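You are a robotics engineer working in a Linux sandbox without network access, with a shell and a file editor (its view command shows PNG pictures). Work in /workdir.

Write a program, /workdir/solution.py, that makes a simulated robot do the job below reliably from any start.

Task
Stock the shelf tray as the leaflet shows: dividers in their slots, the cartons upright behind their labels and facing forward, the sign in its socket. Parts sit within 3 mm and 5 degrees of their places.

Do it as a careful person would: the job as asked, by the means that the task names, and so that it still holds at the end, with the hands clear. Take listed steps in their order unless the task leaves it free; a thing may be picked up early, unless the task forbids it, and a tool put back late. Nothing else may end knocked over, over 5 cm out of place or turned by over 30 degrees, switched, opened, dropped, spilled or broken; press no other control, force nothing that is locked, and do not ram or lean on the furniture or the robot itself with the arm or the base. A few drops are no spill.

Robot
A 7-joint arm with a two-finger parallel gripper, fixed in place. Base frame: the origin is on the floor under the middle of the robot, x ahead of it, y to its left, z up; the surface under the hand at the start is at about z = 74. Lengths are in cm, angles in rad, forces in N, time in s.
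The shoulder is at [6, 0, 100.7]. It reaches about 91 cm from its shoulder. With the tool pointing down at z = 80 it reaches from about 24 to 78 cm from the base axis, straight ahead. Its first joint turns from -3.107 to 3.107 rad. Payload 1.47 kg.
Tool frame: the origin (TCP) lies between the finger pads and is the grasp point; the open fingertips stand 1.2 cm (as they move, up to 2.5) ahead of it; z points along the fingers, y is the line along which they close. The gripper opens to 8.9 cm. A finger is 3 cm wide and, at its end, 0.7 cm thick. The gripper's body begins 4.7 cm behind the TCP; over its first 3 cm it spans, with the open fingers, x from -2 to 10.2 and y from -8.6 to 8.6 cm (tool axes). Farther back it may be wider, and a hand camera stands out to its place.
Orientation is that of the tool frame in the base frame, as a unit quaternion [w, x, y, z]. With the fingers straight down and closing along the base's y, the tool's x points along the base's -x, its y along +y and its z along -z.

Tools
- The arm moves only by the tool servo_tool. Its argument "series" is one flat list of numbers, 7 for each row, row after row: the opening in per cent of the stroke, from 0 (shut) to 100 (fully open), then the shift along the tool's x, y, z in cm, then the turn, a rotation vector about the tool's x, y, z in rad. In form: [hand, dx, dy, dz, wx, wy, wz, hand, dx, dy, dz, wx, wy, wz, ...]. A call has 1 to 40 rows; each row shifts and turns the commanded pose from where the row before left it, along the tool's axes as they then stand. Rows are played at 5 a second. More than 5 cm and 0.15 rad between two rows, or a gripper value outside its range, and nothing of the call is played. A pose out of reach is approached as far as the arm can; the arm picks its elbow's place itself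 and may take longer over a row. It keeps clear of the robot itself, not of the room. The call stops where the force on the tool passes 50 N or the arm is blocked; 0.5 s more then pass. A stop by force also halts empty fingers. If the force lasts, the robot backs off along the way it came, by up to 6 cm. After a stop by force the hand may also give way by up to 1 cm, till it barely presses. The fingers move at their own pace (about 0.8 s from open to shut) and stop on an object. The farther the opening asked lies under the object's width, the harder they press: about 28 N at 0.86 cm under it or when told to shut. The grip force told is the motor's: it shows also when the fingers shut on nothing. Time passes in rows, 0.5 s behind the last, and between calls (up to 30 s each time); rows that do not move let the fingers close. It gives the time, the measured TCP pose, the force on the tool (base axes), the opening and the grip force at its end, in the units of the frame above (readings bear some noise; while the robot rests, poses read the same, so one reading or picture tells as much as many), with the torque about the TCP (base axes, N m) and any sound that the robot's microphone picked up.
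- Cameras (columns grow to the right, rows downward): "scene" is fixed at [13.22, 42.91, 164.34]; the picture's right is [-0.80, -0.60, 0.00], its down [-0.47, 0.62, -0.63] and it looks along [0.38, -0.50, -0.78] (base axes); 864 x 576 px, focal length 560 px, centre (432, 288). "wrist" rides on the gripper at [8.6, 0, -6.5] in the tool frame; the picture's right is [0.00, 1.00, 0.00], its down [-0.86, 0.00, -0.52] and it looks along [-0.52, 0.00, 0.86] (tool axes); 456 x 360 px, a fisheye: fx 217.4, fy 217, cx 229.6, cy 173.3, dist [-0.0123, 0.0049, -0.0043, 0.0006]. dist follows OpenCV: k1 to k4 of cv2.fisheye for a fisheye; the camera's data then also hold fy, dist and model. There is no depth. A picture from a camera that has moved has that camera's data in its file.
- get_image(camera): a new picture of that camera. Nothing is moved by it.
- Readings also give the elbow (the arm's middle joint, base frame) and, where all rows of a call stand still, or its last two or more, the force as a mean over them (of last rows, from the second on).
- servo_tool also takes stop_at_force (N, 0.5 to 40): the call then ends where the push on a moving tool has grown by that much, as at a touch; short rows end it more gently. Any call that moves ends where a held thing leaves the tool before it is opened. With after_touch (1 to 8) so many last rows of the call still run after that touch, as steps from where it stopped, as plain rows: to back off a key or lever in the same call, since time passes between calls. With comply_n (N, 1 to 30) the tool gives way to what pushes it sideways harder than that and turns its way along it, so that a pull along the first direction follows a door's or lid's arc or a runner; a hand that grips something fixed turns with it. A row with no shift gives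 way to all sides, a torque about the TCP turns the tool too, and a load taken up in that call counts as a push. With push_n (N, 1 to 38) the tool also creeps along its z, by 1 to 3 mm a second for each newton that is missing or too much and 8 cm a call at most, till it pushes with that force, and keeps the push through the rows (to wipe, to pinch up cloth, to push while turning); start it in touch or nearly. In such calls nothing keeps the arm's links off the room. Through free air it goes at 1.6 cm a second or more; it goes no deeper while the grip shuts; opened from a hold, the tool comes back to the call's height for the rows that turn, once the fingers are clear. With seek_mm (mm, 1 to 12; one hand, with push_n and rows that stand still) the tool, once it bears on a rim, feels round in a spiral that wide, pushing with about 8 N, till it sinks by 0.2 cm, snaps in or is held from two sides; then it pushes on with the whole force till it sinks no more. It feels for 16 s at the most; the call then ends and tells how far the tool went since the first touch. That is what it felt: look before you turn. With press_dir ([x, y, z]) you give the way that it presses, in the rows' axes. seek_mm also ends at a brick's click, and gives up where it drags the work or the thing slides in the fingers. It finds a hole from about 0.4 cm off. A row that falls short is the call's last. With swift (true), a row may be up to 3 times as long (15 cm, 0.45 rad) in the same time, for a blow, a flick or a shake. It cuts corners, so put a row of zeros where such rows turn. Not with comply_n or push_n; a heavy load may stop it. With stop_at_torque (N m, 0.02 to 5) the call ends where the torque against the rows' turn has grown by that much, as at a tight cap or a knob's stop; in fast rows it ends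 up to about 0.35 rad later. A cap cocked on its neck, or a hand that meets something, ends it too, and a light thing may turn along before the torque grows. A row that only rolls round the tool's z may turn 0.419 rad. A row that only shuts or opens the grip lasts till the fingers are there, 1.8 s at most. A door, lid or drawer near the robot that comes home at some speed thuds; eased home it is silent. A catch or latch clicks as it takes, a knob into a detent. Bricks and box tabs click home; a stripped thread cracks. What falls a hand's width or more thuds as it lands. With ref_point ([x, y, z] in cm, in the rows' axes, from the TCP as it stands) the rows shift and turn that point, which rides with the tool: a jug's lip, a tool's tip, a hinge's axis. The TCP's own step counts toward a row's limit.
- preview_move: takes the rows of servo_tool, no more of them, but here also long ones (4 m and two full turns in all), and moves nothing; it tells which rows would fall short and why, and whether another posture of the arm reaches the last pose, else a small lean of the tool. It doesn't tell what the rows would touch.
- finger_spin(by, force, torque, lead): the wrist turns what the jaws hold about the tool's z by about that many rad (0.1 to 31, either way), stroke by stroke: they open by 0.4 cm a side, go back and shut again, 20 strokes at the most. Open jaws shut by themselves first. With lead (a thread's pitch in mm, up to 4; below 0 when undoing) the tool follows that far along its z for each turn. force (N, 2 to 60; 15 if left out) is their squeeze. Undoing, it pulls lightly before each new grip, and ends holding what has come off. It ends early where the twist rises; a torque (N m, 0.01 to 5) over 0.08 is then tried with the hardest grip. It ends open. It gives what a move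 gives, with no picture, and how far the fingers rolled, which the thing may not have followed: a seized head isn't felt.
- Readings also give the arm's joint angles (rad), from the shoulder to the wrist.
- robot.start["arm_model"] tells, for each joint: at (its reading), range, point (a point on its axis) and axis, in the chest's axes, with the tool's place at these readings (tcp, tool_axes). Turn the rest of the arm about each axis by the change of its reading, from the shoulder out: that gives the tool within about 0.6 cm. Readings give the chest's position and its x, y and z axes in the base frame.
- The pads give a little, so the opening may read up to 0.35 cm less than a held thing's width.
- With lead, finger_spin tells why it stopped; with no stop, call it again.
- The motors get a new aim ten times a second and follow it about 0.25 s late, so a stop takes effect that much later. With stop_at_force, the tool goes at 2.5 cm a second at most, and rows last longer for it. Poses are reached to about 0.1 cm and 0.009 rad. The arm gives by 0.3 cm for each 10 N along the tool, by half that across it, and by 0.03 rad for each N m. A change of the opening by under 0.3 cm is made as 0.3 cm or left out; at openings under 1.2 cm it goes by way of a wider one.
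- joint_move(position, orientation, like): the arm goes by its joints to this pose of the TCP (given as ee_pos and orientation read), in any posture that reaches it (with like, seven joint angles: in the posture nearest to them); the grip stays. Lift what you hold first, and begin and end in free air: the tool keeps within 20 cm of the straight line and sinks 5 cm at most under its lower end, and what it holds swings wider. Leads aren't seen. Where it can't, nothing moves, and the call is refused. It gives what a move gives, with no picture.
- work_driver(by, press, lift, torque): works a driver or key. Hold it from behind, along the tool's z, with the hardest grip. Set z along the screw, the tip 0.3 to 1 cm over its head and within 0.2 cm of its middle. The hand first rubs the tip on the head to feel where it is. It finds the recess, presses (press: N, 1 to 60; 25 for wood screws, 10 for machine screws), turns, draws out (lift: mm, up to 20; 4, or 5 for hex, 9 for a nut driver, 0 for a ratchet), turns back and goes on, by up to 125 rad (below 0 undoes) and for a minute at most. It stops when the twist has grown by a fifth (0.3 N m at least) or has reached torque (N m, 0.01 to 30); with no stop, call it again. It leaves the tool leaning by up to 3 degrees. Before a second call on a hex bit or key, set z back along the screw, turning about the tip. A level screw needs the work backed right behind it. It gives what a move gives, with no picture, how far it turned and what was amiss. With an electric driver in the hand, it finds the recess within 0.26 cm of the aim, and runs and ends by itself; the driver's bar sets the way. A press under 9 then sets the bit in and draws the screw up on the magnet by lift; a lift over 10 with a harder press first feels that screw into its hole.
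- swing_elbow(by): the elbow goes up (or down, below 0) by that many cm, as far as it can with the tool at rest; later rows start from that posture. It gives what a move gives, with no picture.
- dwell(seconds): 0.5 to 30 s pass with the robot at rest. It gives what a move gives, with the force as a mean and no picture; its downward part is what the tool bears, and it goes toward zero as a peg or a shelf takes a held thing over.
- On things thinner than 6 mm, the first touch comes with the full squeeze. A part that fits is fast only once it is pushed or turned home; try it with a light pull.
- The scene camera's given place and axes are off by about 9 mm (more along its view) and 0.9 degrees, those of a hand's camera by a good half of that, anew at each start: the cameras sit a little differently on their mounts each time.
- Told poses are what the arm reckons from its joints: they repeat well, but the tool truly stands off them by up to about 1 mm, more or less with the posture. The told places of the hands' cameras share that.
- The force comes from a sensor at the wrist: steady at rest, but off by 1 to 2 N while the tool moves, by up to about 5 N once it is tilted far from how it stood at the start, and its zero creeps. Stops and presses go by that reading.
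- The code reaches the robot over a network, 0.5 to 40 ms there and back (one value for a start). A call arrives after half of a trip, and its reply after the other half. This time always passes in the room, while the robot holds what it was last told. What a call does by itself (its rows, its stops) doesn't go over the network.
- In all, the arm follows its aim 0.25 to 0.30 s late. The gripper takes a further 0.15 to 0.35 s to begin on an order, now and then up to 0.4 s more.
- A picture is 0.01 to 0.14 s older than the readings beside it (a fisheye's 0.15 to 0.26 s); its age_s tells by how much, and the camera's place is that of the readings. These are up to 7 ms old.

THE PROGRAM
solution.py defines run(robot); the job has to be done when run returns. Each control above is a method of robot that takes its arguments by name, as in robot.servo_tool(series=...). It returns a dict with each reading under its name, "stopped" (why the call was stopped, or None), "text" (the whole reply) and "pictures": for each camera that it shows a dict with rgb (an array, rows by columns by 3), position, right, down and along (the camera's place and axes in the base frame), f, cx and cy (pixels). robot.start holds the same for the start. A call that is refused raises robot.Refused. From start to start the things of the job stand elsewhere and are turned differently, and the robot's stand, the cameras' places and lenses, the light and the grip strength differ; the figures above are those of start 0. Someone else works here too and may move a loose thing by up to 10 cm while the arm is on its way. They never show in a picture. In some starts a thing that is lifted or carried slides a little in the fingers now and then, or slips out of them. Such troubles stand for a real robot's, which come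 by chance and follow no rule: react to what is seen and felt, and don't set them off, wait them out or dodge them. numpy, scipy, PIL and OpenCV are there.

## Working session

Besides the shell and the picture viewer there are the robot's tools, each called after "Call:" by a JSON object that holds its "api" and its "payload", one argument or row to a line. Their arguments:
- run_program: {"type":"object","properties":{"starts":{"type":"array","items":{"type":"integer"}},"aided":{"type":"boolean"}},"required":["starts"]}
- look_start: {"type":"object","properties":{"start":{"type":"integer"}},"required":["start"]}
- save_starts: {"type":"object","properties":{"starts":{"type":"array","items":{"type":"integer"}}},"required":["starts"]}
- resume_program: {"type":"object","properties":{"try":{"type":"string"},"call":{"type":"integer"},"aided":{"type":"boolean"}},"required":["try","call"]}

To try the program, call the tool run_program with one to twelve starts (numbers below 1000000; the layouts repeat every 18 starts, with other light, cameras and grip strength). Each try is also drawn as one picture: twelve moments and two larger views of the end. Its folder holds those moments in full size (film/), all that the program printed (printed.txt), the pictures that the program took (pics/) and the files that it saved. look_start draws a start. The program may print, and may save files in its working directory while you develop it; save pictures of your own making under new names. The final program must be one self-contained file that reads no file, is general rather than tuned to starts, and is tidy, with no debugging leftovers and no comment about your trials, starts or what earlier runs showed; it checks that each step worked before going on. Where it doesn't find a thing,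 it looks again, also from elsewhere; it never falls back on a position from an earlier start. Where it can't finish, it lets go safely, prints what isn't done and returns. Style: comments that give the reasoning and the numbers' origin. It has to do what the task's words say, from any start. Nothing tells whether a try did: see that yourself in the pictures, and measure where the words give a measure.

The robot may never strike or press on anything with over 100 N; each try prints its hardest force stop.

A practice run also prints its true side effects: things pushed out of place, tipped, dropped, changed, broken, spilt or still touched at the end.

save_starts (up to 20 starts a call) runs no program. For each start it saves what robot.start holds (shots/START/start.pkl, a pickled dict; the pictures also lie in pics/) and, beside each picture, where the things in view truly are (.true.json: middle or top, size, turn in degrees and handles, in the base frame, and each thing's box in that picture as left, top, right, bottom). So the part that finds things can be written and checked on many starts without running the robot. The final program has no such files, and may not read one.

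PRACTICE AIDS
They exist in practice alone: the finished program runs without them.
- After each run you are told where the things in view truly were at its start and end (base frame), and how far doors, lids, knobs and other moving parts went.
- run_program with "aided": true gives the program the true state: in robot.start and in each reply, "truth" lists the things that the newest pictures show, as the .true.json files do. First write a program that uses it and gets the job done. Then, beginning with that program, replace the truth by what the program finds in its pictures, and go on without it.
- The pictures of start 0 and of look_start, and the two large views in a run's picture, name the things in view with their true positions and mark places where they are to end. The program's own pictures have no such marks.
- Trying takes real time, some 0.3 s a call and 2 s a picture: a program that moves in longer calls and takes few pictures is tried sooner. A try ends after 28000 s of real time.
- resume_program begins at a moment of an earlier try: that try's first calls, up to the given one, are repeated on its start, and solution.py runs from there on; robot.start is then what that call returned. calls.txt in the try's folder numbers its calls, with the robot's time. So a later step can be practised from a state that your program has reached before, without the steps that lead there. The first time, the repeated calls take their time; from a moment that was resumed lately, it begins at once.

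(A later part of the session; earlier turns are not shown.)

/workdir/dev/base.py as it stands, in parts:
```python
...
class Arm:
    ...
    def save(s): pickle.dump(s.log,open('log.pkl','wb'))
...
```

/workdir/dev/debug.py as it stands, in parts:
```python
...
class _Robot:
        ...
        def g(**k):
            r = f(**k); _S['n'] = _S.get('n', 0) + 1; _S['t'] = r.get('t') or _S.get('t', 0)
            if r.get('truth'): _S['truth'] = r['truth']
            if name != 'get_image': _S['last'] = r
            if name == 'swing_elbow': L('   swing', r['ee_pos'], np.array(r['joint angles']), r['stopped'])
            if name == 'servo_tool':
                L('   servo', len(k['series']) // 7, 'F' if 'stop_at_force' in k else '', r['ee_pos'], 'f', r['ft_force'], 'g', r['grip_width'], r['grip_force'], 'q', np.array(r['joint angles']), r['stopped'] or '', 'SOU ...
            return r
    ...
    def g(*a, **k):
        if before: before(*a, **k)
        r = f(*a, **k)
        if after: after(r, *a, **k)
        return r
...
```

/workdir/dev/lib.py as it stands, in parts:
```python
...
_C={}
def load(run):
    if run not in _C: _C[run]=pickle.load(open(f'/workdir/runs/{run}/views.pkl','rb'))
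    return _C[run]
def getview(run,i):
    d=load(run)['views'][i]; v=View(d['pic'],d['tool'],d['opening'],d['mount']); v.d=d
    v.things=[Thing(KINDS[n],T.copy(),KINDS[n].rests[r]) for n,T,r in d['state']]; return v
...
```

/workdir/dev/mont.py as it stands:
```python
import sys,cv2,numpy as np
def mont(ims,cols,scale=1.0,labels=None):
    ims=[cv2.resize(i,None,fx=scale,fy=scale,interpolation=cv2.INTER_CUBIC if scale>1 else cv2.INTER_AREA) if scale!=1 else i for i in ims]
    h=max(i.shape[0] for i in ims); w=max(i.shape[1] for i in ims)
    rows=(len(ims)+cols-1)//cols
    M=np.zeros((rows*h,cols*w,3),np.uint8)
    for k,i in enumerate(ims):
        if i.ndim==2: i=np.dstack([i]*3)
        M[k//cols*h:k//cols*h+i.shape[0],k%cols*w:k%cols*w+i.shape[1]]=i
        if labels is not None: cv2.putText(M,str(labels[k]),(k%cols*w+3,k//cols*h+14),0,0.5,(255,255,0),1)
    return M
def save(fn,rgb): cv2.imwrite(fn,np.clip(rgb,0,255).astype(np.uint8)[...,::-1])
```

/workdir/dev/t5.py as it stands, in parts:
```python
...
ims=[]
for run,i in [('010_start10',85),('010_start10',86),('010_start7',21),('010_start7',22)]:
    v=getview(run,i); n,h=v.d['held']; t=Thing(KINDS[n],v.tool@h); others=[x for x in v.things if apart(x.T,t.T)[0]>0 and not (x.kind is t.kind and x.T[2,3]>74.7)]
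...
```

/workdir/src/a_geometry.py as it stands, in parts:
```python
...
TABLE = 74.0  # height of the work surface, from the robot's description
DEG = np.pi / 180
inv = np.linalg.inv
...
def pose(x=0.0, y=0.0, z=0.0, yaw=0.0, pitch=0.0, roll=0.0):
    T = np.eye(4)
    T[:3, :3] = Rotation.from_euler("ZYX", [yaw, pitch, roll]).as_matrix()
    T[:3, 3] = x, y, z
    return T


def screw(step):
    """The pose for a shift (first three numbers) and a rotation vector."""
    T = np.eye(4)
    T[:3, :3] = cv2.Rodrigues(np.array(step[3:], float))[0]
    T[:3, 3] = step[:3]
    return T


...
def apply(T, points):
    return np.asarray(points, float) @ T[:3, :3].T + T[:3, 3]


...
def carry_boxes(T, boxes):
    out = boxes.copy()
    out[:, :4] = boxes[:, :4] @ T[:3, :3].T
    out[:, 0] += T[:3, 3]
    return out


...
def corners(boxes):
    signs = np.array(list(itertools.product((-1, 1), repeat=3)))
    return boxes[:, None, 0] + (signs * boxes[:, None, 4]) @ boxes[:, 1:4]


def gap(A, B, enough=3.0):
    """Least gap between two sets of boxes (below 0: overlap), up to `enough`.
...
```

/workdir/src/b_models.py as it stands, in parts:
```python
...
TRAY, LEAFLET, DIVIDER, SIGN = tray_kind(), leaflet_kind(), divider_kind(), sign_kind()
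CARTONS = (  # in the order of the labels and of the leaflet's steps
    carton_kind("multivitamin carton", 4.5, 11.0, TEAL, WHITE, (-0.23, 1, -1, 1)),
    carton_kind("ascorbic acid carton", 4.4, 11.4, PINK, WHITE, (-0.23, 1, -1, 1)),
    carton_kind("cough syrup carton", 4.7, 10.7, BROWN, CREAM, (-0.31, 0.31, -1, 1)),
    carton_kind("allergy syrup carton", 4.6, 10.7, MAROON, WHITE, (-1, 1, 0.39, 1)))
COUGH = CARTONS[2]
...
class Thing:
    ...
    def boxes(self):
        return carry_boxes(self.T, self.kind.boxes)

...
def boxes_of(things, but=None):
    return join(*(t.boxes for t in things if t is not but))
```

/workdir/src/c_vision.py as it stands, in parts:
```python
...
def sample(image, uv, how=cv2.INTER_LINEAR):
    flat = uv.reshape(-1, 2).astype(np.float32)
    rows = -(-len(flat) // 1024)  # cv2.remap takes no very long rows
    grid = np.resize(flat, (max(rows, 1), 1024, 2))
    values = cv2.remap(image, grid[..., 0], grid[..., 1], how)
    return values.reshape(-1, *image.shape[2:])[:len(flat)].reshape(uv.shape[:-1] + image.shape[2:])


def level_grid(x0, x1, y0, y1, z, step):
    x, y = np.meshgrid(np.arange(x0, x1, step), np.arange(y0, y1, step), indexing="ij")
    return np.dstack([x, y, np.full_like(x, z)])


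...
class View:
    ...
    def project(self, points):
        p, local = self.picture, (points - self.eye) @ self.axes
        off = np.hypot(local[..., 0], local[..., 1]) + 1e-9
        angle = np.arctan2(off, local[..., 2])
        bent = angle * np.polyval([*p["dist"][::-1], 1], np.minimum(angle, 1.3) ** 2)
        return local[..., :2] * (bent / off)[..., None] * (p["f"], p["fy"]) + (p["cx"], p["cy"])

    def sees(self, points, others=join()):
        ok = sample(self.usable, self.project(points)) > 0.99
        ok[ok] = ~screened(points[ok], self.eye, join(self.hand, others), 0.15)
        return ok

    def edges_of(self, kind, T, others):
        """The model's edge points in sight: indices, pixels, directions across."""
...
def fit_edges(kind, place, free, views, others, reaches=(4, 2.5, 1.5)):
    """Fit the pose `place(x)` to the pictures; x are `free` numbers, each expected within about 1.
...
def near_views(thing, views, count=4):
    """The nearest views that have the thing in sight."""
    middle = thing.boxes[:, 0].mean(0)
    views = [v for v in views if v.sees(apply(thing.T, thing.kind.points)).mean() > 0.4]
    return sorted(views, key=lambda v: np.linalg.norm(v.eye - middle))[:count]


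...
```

View /workdir/pics/a.png

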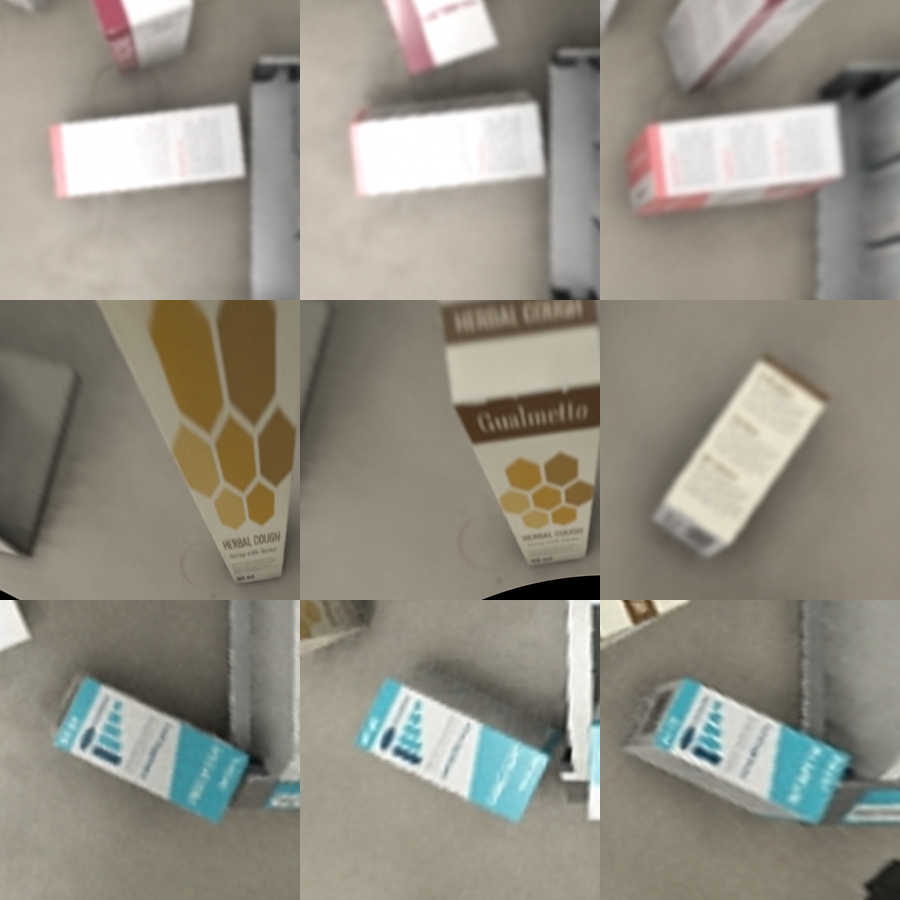

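```bash
cd /workdir && cat > dev/t40.py <<'E'
from lib import *
import lib
acc={}
for run in ('011_start11','011_start13','011_start16','011_start17','010_start4','010_start6','010_start8'):
    V=load(run)['views']
    for i in range(18,len(V)):
        if 'held' in V[i]: continue
        v=getview(run,i)
        for t in v.things:
            if t.kind not in CARTONS: continue
            w,_,h=t.kind.size
            for f,yaw in enumerate((0,90,180,270)):
                F=t.T@pose(yaw=yaw*DEG)
                z,y=np.meshgrid(np.arange(h,0,-.04),np.arange(w/2,-w/2,-.04),indexing='ij')
                P=apply(F,np.dstack([np.full_like(z,-w/2),y,z]))
                way=v.eye-P.mean((0,1)); d=np.linalg.norm(way); fr=-way@F[:3,0]/d
                if fr<.5 or d>32: continue
                c=P[::12,::12].reshape(-1,3)
                if v.sees(c,boxes_of(v.things,t)).mean()<.97: continue
                im=sample(v.ratio,v.project(P),cv2.INTER_CUBIC); im=im/np.percentile(im.mean(2),90)
                a=acc.setdefault((t.kind.name,f),[0,0]); wt=(fr/d)**4; a[0]=a[0]+im*wt; a[1]+=wt
    lib._C.clear()
ims=[];lab=[];tex={}
for k in CARTONS:
    for f in range(4):
        a=acc.get((k.name,f)); im=a[0]/a[1] if a else np.zeros((270,110,3)); tex[k.name,f]=im
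        o=np.zeros((290,122,3),np.uint8); o[:im.shape[0],:im.shape[1]]=(im*220).clip(0,255); ims.append(o); lab.append(str(f))
pickle.dump(tex,open('/tmp/tex.pkl','wb'))
save('/workdir/pics/a.png',mont(ims,8,1,lab))
E
time python dev/t40.py
```

```text
real	0m21.939s
user	0m21.806s
sys	0m0.262s
```

View /workdir/pics/a.png

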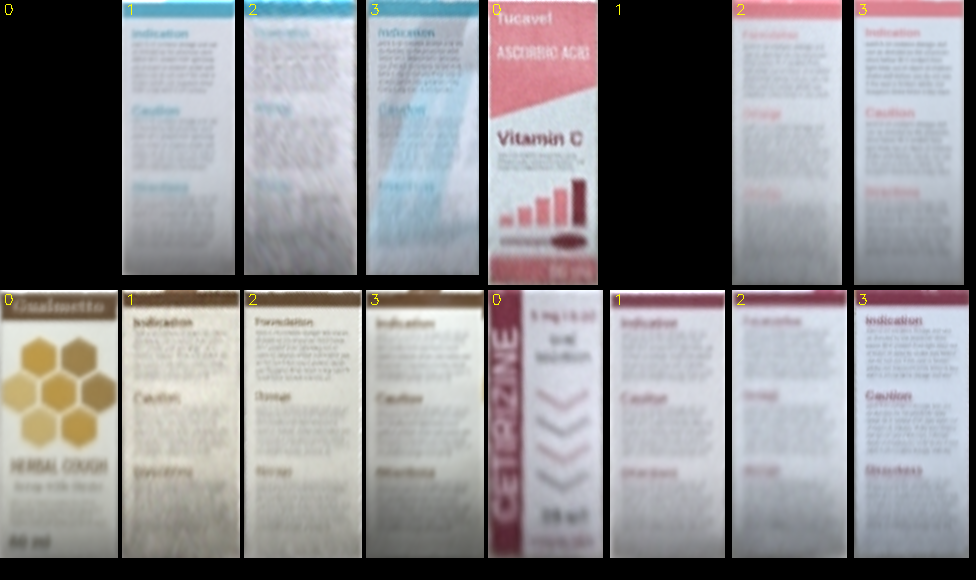

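```bash
cd /workdir
cat > dev/stray.py <<'E'
from lib import *
def grain(view):
    smooth = cv2.GaussianBlur(view.ratio, (0, 0), 1.0)
    gx, gy = (cv2.Sobel(smooth, -1, *d, scale=1 / 8) for d in ((1, 0), (0, 1)))
    xx, xy, yy = (gx * gx).sum(2), (gx * gy).sum(2), (gy * gy).sum(2)
    energy = xx + yy
    ridge = energy / (cv2.dilate(energy, np.ones((5, 5))) + 0.04 ** 2)
    return np.dstack([xx - yy, 2 * xy]) / (energy + 1e-9)[..., None] * (ridge * view.usable)[..., None]

def inside(points, boxes, grow):
    return (abs((points[None] - boxes[:, None, 0]) @ boxes[:, 1:4].transpose(0, 2, 1)) < boxes[:, None, 4] + grow).all(2).any(0)

def stray_edges(views, known, xy, radius=16, step=0.25):
    fields = [grain(v) for v in views]
    marks = [(np.linalg.norm(f, axis=2) > 0.3).astype(np.float32) for f in fields]
    found = []
    for z in np.arange(TABLE + 0.7, TABLE + 19, step):
        points = level_grid(xy[0] - radius, xy[0] + radius, xy[1] - radius, xy[1] + radius, z, step).reshape(-1, 3)
        hits = sum(sample(m, v.project(points), cv2.INTER_NEAREST) for m, v in zip(marks, views))
        points = points[hits >= 4]
        points = points[~inside(points, known, 0.5)]
        normals, strong, seen = [], [], []
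        for view, field in zip(views, fields):
            uv = view.project(points)
            f = sample(field, uv, cv2.INTER_NEAREST)
            angle = np.arctan2(f[:, 1], f[:, 0]) / 2
            slopes = view.project(points[:, None] + 0.01 * np.eye(3)) - uv[:, None]
            n = (slopes * np.c_[np.cos(angle), np.sin(angle)][:, None]).sum(2)
            seen.append(view.sees(points, known))
            normals.append(n / np.linalg.norm(n, axis=1, keepdims=True) * (seen[-1] & (np.linalg.norm(f, axis=1) > 0.3))[:, None])
        normals, seen = np.stack(normals, 1), np.sum(seen, 0)
        for within in (0.3, 0.1):
            spread, axes = np.linalg.eigh(normals.transpose(0, 2, 1) @ normals)
            normals = normals * (abs(normals @ axes[:, :, :1]) < within)
        agree = (normals ** 2).sum((1, 2))
        ok = (agree > 3.5) & (agree > 0.55 * seen) & (spread[:, 1] > 0.2)
        found.append(np.c_[points[ok], axes[ok, :, 0], agree[ok]])
    return np.concatenate(found)

def plot(P,things,xy,r=16,k=9):
    im=np.full((2*r*k+20*k,2*r*k,3),255,np.uint8)
    for t in things:
        for p in apply(t.T,t.kind.points): cv2.circle(im,(int((xy[1]+r-p[1])*k),int((xy[0]+r-p[0])*k)),0,(170,170,170),-1) if abs(p[:2]-xy).max()<r else 0
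    for p in P[np.argsort(P[:,6])]:
        c=tuple(int(x) for x in abs(p[3:6])*230)
        cv2.circle(im,(int((xy[1]+r-p[1])*k),int((xy[0]+r-p[0])*k)),1,c,-1)
        cv2.circle(im,(int((xy[1]+r-p[1])*k),int((2*r+20+74-p[2])*k)),1,c,-1)
    return im
def survey_views(run,n):
    V=load(run)['views']; I=[i for i,d in enumerate(V) if d['n']<=n][-10:]; return [getview(run,i) for i in I]
if __name__=='__main__':
    ims=[]
    for run,n,xy in (('011_start15',812,(54,14)),('011_start15',812,(68,-36)),('011_start14',400,(47,6)),('011_start12',985,(60,5))):
        vs=survey_views(run,n); th=vs[-1].things
        if '15' in run: th=[t for t in th if not(t.kind is COUGH and t.T[2,3]<74.3 and t.T[1,3]<-40 and t.T[0,3]>65)]
        t0=time.time(); P=stray_edges(vs,boxes_of(th),xy); print(len(P),time.time()-t0)
        ims.append(plot(P,th,np.array(xy)))
    save('/workdir/pics/a.png',mont(ims,4,1))
E
python dev/stray.py; grep SURVEY runs/011_start15/log.txt | tail -2 | cut -c1-30
```

```text
3978 9.998430490493774
1379 1.363999366760254
9091 14.988644123077393
7135 9.62865400314331
[693 t=1085 cpu=105] SURVEY tr
[812 t=1277 cpu=121] SURVEY tr
```

View /workdir/pics/a.png

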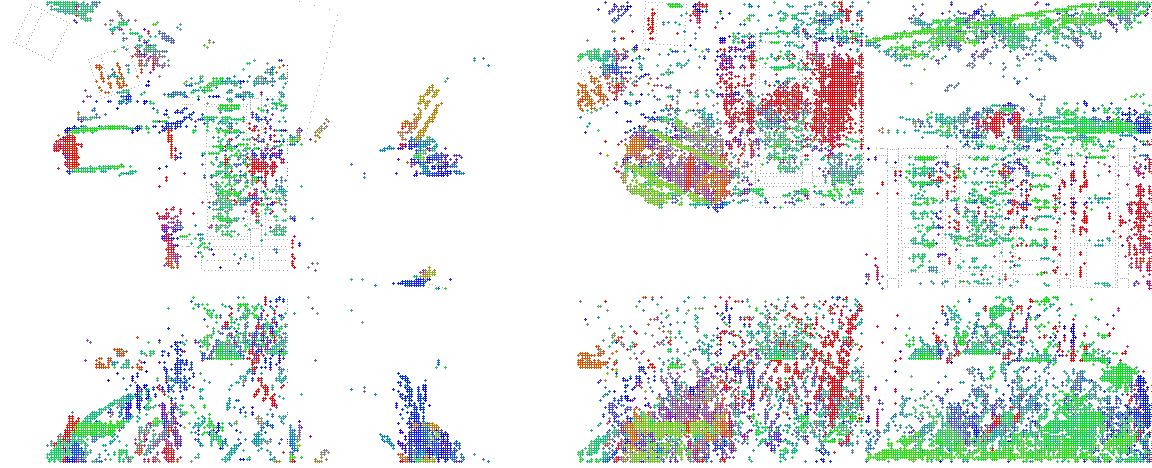

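```bash
cd /workdir; python -c "import cv2; print(cv2.__version__, cv2.createLineSegmentDetector())"; cat > dev/lines.py <<'E'
from lib import *
from stray import survey_views, inside
def grain(view, blur=1.0):
    if not hasattr(view,'g'):
        smooth = cv2.GaussianBlur(view.ratio, (0, 0), 1.0)
        gx, gy = (cv2.Sobel(smooth, -1, *d, scale=1 / 8) for d in ((1, 0), (0, 1)))
        xx, xy, yy = (gx * gx).sum(2), (gx * gy).sum(2), (gy * gy).sum(2)
        energy = xx + yy
        ridge = energy / (cv2.dilate(energy, np.ones((5, 5))) + 0.03 ** 2)
        view.g=cv2.GaussianBlur(np.dstack([xx - yy, 2 * xy]) / (energy + 1e-9)[..., None] * (ridge * view.usable)[..., None],(0,0),0.8)
    return view.g
def support(view, points, ways):
    uv = view.project(points); way = view.project(points + 0.01 * ways) - uv
    x, y = way[..., 0], way[..., 1]; g = sample(grain(view), uv)
    return (g[..., 0] * (y * y - x * x) - g[..., 1] * 2 * x * y) / (x * x + y * y + 1e-12)

def stray_lines(views, things, xy, radius=20):
    known = boxes_of(things); lines = []
    grid = level_grid(xy[0] - radius, xy[0] + radius, xy[1] - radius, xy[1] + radius, TABLE + 5, 0.12)
    along = np.linspace(0.05, 0.95, 12)[:, None]
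    z1, z2 = np.mgrid[0.3:18:0.3, 0.3:18:0.3].reshape(2, -1)
    n0=0
    for view in sorted(views, key=lambda v: np.linalg.norm(v.eye[:2] - xy))[:4]:
        flat = sample(view.ratio.min(2), view.project(grid))
        segs = cv2.createLineSegmentDetector().detect((flat * 130).clip(0, 255).astype(np.uint8))[0]
        explained = np.zeros(view.usable.shape, np.float32)
        for t in things:
            for u, v in view.edges_of(t.kind, t.T, boxes_of(things, t))[1].round().astype(int): cv2.circle(explained, (int(u), int(v)), 3, 1, -1)
        for ends in sample(grid.astype(np.float32), segs.reshape(-1, 2, 2)):
            pts = ends[0] + along * (ends[1] - ends[0])
            if np.linalg.norm(ends[1] - ends[0]) < 3.5 or not view.sees(pts).all() or sample(explained, view.project(pts)).mean() > 0.8: continue
            n0+=1
            a, b = (view.eye + (e - view.eye) * ((TABLE + z - view.eye[2]) / (e[2] - view.eye[2]))[:, None] for e, z in zip(ends, (z1, z2)))
            ok = np.linalg.norm(b - a, axis=1) < 17
            a, b = a[ok, None], b[ok, None]
            if not len(a): continue
            score = sum(support(v, a + along * (b - a), b - a).mean(1).clip(0) ** 2 for v in views if v is not view)
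            k = score.argmax(); a, b = a[k, 0], b[k, 0]
            if inside(a + along * (b - a), known, 0.4).mean() < 0.5 and max(a[2], b[2]) > TABLE + 0.7:
                lines.append((score[k] * min(np.linalg.norm(b - a), 9), a, b))
    print('segs',n0,len(lines))
    return sorted(lines, key=lambda l: -l[0])

def hang(kind, edges, line, views, others):
    """poses with a model edge on the line"""
    _, a, b = line; length = np.linalg.norm(b - a); w = (b - a) / length
    frame = lambda p, w: pose(*p, np.arctan2(w[1], w[0]), -np.arctan2(w[2], np.hypot(*w[:2])))
    out = []
    for p, q in np.array(edges, float):
        spare = np.linalg.norm(q - p) - length
        if spare < -1.0: continue
        slides = np.arange(-abs(spare) / 2 - 0.5, abs(spare) / 2 + 0.6, 0.3)
        for roll in np.arange(0, 360, 8) * DEG:
            T = frame((a + b) / 2, w) @ pose(roll=roll) @ inv(frame((p + q) / 2, q - p))
            if corners(carry_boxes(T, kind.boxes))[..., 2].min() < TABLE - 1 - abs(w[2])*slides[-1]: continue
            score = np.zeros(len(slides))
            for v in views:
                index = v.edges_of(kind, T, others)[0]
                score += (support(v, apply(T, kind.points[index]) + slides[:, None, None] * w, kind.ways[index] @ T[:3, :3].T) - 0.15).sum(1)
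            out.append((score.max(), pose(*(slides[score.argmax()] * w)) @ T))
    return sorted(out, key=lambda o: -o[0])[:2]
def free(kind,T):
    c=pose(z=kind.size[2]/2); return lambda x: T@c@screw(x*(1,1,1,.15,.15,.15))@inv(c)
def find(kind,views,things,xy):
    t0=time.time(); lines=stray_lines(views,things,np.array(xy)); t1=time.time()
    w,h=kind.size[0]/2,kind.size[2]
    edges=[((w,w,0),(w,w,h)),((w,-w,0),(w,w,0))] if kind in CARTONS else [((-8.2,.6,0),(8.2,.6,0)),((8.2,.6,0),(-8.2,.6,0)),((-6.2,.6,6),(6.2,.6,6)),((6.2,.6,6),(-6.2,.6,6))] if kind is DIVIDER else [((0,-5,16.5),(0,5,16.5)),((0,-5,12.1),(0,5,12.1)),((0,0,2),(0,0,12.1)),((0,0,12.1),(0,0,2))]
    res=[]
    for line in lines[:6]:
        mid=Thing(kind,pose(*(line[1]+line[2])/2)); vs=near_views(mid,views,6)
        others=boxes_of([t for t in things if np.linalg.norm(t.T[:2,3]-mid.T[:2,3])<28])
        for s,T in hang(kind,edges,line,vs,others):
            T2,share=fit_edges(kind,free(kind,T),6,vs,others)
            res.append((share,s,line[0],gap(carry_boxes(T2,kind.boxes),others),apply(T2,(0,0,h/2)),T2[:3,2],T2))
    print(f'times {t1-t0:.0f} {time.time()-t1:.0f}')
    return sorted(res,key=lambda r:-r[0])
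if __name__=='__main__':
    for run,n,xy,K in (('011_start15',812,(54,14),CARTONS[1]),('011_start15',812,(68,-36),COUGH),('011_start14',400,(47,6),CARTONS[0]),('011_start12',985,(60,5),SIGN),('010_start7',160,(51,14),DIVIDER)):
        vs=survey_views(run,n); th=vs[-1].things
        if '15' in run: th=[t for t in th if not(t.kind is COUGH and t.T[2,3]<74.3 and t.T[1,3]<-40 and t.T[0,3]>65)]
        print(run)
        for r in find(K,vs,th,xy)[:4]: print('  ',np.array(r[:4]),r[4],r[5])
E
python dev/lines.py
```

```text
4.12.0 < cv2.LineSegmentDetector 0x7f73b275cc10>
011_start15
segs 55 24
times 2 2
   [  0.93 170.98  13.36   1.06] [53.75 16.72 76.09] [ 0.11 -0.99  0.01]
   [  0.93 144.29  13.05   1.06] [53.75 16.72 76.09] [ 0.11 -0.99  0.01]
   [  0.93 156.01  13.72   1.07] [53.76 16.72 76.09] [ 0.11 -0.99  0.01]
   [  0.93 168.52  13.36   1.07] [53.76 16.72 76.09] [ 0.11 -0.99  0.01]
011_start15
segs 34 23
times 1 1
   [  0.91 101.38   7.98   3.  ] [ 70.71 -38.73  76.26] [ 0.83 -0.56  0.01]
   [ 0.91 94.25  7.98  3.  ] [ 70.71 -38.73  76.26] [ 0.83 -0.56  0.01]
   [ 0.91 93.56  7.91  3.  ] [ 70.71 -38.73  76.26] [ 0.83 -0.56  0.01]
   [ 0.91 83.1   7.91  3.  ] [ 70.7  -38.73  76.26] [ 0.83 -0.56  0.01]
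011_start14
segs 69 42
times 3 3
   [  0.82 143.47  12.48   0.32] [44.49 10.77 76.22] [-0.43 -0.9   0.01]
   [  0.82 158.51  13.14   0.32] [44.49 10.77 76.22] [-0.43 -0.9   0.01]
   [  0.82 133.    12.72   0.32] [44.49 10.77 76.22] [-0.43 -0.9   0.01]
   [  0.82 152.88  12.48   0.32] [44.49 10.77 76.22] [-0.43 -0.9   0.01]
011_start12
segs 79 28
times 3 14
   [ 0.81 65.31 13.34 -3.07] [54.27 -1.45 77.13] [0.99 0.01 0.16]
   [ 0.8  47.74 16.42 -0.04] [61.94 -2.39 78.15] [-0.02 -0.98  0.18]
   [ 0.77 47.6  16.35 -0.02] [61.94 -2.33 78.18] [-0.02 -0.98  0.17]
   [ 0.76 62.81 16.42 -2.73] [53.41 -2.24 77.42] [0.98 0.02 0.18]
010_start7
segs 40 18
times 2 8
   [ 0.56 32.01  9.29 -1.62] [51.28 21.71 75.53] [-0.   -1.    0.06]
   [ 0.53 36.45  7.07 -1.18] [68.69  4.04 76.23] [ 0.45  0.05 -0.89]
   [ 0.52 40.54  9.29 -0.99] [50.88 23.56 78.09] [ 0.01 -0.19  0.98]
   [ 0.49 33.64  8.28 -1.34] [72.95 17.47 79.73] [-0.05  0.93 -0.36]
```

```bash
cd /workdir && ls -la . src dev && wc -l src/*.py
```

```text
.:
total 152
drwxr-xr-x  9 agent agent  4096 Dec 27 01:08 .
drwxr-xr-x 22 root  root   4096 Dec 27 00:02 ..
drwxr-xr-x  2 agent agent  4096 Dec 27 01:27 __pycache__
-rwxr-xr-x  1 agent agent   147 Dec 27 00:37 build.sh
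drwxr-xr-x  2 agent agent  4096 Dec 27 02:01 dev
-rwxr-xr-x  1 agent agent   220 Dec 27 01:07 lg.sh
drwxr-xr-x  2 agent agent  4096 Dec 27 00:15 pics
drwxr-xr-x 29 agent agent  4096 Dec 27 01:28 runs
drwxr-xr-x 20 agent agent  4096 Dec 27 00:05 shots
-rw-r--r--  1 agent agent 69150 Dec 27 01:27 solution.py
drwxr-xr-x  2 agent agent  4096 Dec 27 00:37 src
drwxr-xr-x  3 agent agent  4096 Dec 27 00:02 start0
-rwxr-xr-x  1 agent agent   250 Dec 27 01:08 sum.sh
-rw-r--r--  1 agent agent 25710 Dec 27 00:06 truth_all.txt

dev:
total 10876
drwxr-xr-x 2 agent agent     4096 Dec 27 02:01 .
drwxr-xr-x 9 agent agent     4096 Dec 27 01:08 ..
-rw-r--r-- 1 agent agent     1932 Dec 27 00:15 ba.py
-rw-r--r-- 1 agent agent     3508 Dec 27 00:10 base.py
-rw-r--r-- 1 agent agent      176 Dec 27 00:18 cal5.npy
-rw-r--r-- 1 agent agent     1615 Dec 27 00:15 cam.py
-rw-r--r-- 1 agent agent     2203 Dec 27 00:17 cart.py
-rw-r--r-- 1 agent agent     4798 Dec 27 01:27 debug.py
-rw-r--r-- 1 agent agent     3719 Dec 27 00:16 efit.py
-rw-r--r-- 1 agent agent     1879 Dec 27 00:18 leaf.py
-rw-r--r-- 1 agent agent 10982528 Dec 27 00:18 leafM.npy
-rw-r--r-- 1 agent agent     1754 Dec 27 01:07 lib.py
-rw-r--r-- 1 agent agent     5317 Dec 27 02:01 lines.py
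-rw-r--r-- 1 agent agent      697 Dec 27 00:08 mont.py
-rw-r--r-- 1 agent agent       27 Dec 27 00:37 only_survey.py
-rw-r--r-- 1 agent agent     3358 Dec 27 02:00 stray.py
-rw-r--r-- 1 agent agent     1113 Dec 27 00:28 t1.py
-rw-r--r-- 1 agent agent     1552 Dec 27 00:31 t2.py
-rw-r--r-- 1 agent agent     1392 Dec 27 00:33 t3.py
-rw-r--r-- 1 agent agent      893 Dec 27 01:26 t30.py
-rw-r--r-- 1 agent agent      722 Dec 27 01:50 t31.py
-rw-r--r-- 1 agent agent      918 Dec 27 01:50 t32.py
-rw-r--r-- 1 agent agent      429 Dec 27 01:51 t33.py
-rw-r--r-- 1 agent agent     1538 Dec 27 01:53 t34.py
-rw-r--r-- 1 agent agent     1003 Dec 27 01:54 t35.py
-rw-r--r-- 1 agent agent     1069 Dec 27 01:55 t36.py
-rw-r--r-- 1 agent agent      364 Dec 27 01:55 t37.py
-rw-r--r-- 1 agent agent      761 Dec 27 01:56 t38.py
-rw-r--r-- 1 agent agent      647 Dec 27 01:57 t39.py
-rw-r--r-- 1 agent agent      546 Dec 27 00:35 t4.py
-rw-r--r-- 1 agent agent     1444 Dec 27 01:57 t40.py
-rw-r--r-- 1 agent agent      568 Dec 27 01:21 t5.py
-rw-r--r-- 1 agent agent      945 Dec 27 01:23 t6.py
-rw-r--r-- 1 agent agent     1034 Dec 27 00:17 tray.pkl
-rw-r--r-- 1 agent agent     2755 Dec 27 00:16 tray.py
-rw-r--r-- 1 agent agent     1034 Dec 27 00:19 tray2.pkl

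src:
total 84
drwxr-xr-x 2 agent agent  4096 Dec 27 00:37 .
drwxr-xr-x 9 agent agent  4096 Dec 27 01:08 ..
-rw-r--r-- 1 agent agent  5386 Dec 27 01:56 a_geometry.py
-rw-r--r-- 1 agent agent 10439 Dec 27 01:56 b_models.py
-rw-r--r-- 1 agent agent 15645 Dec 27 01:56 c_vision.py
-rw-r--r-- 1 agent agent  7978 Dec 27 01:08 d_arm.py
-rw-r--r-- 1 agent agent  8388 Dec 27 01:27 e_scene.py
-rw-r--r-- 1 agent agent  6809 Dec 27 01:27 f_plan.py
-rw-r--r-- 1 agent agent  9373 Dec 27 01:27 g_job.py
  164 src/a_geometry.py
  220 src/b_models.py
  322 src/c_vision.py
  170 src/d_arm.py
  177 src/e_scene.py
  126 src/f_plan.py
  203 src/g_job.py
 1382 total
```

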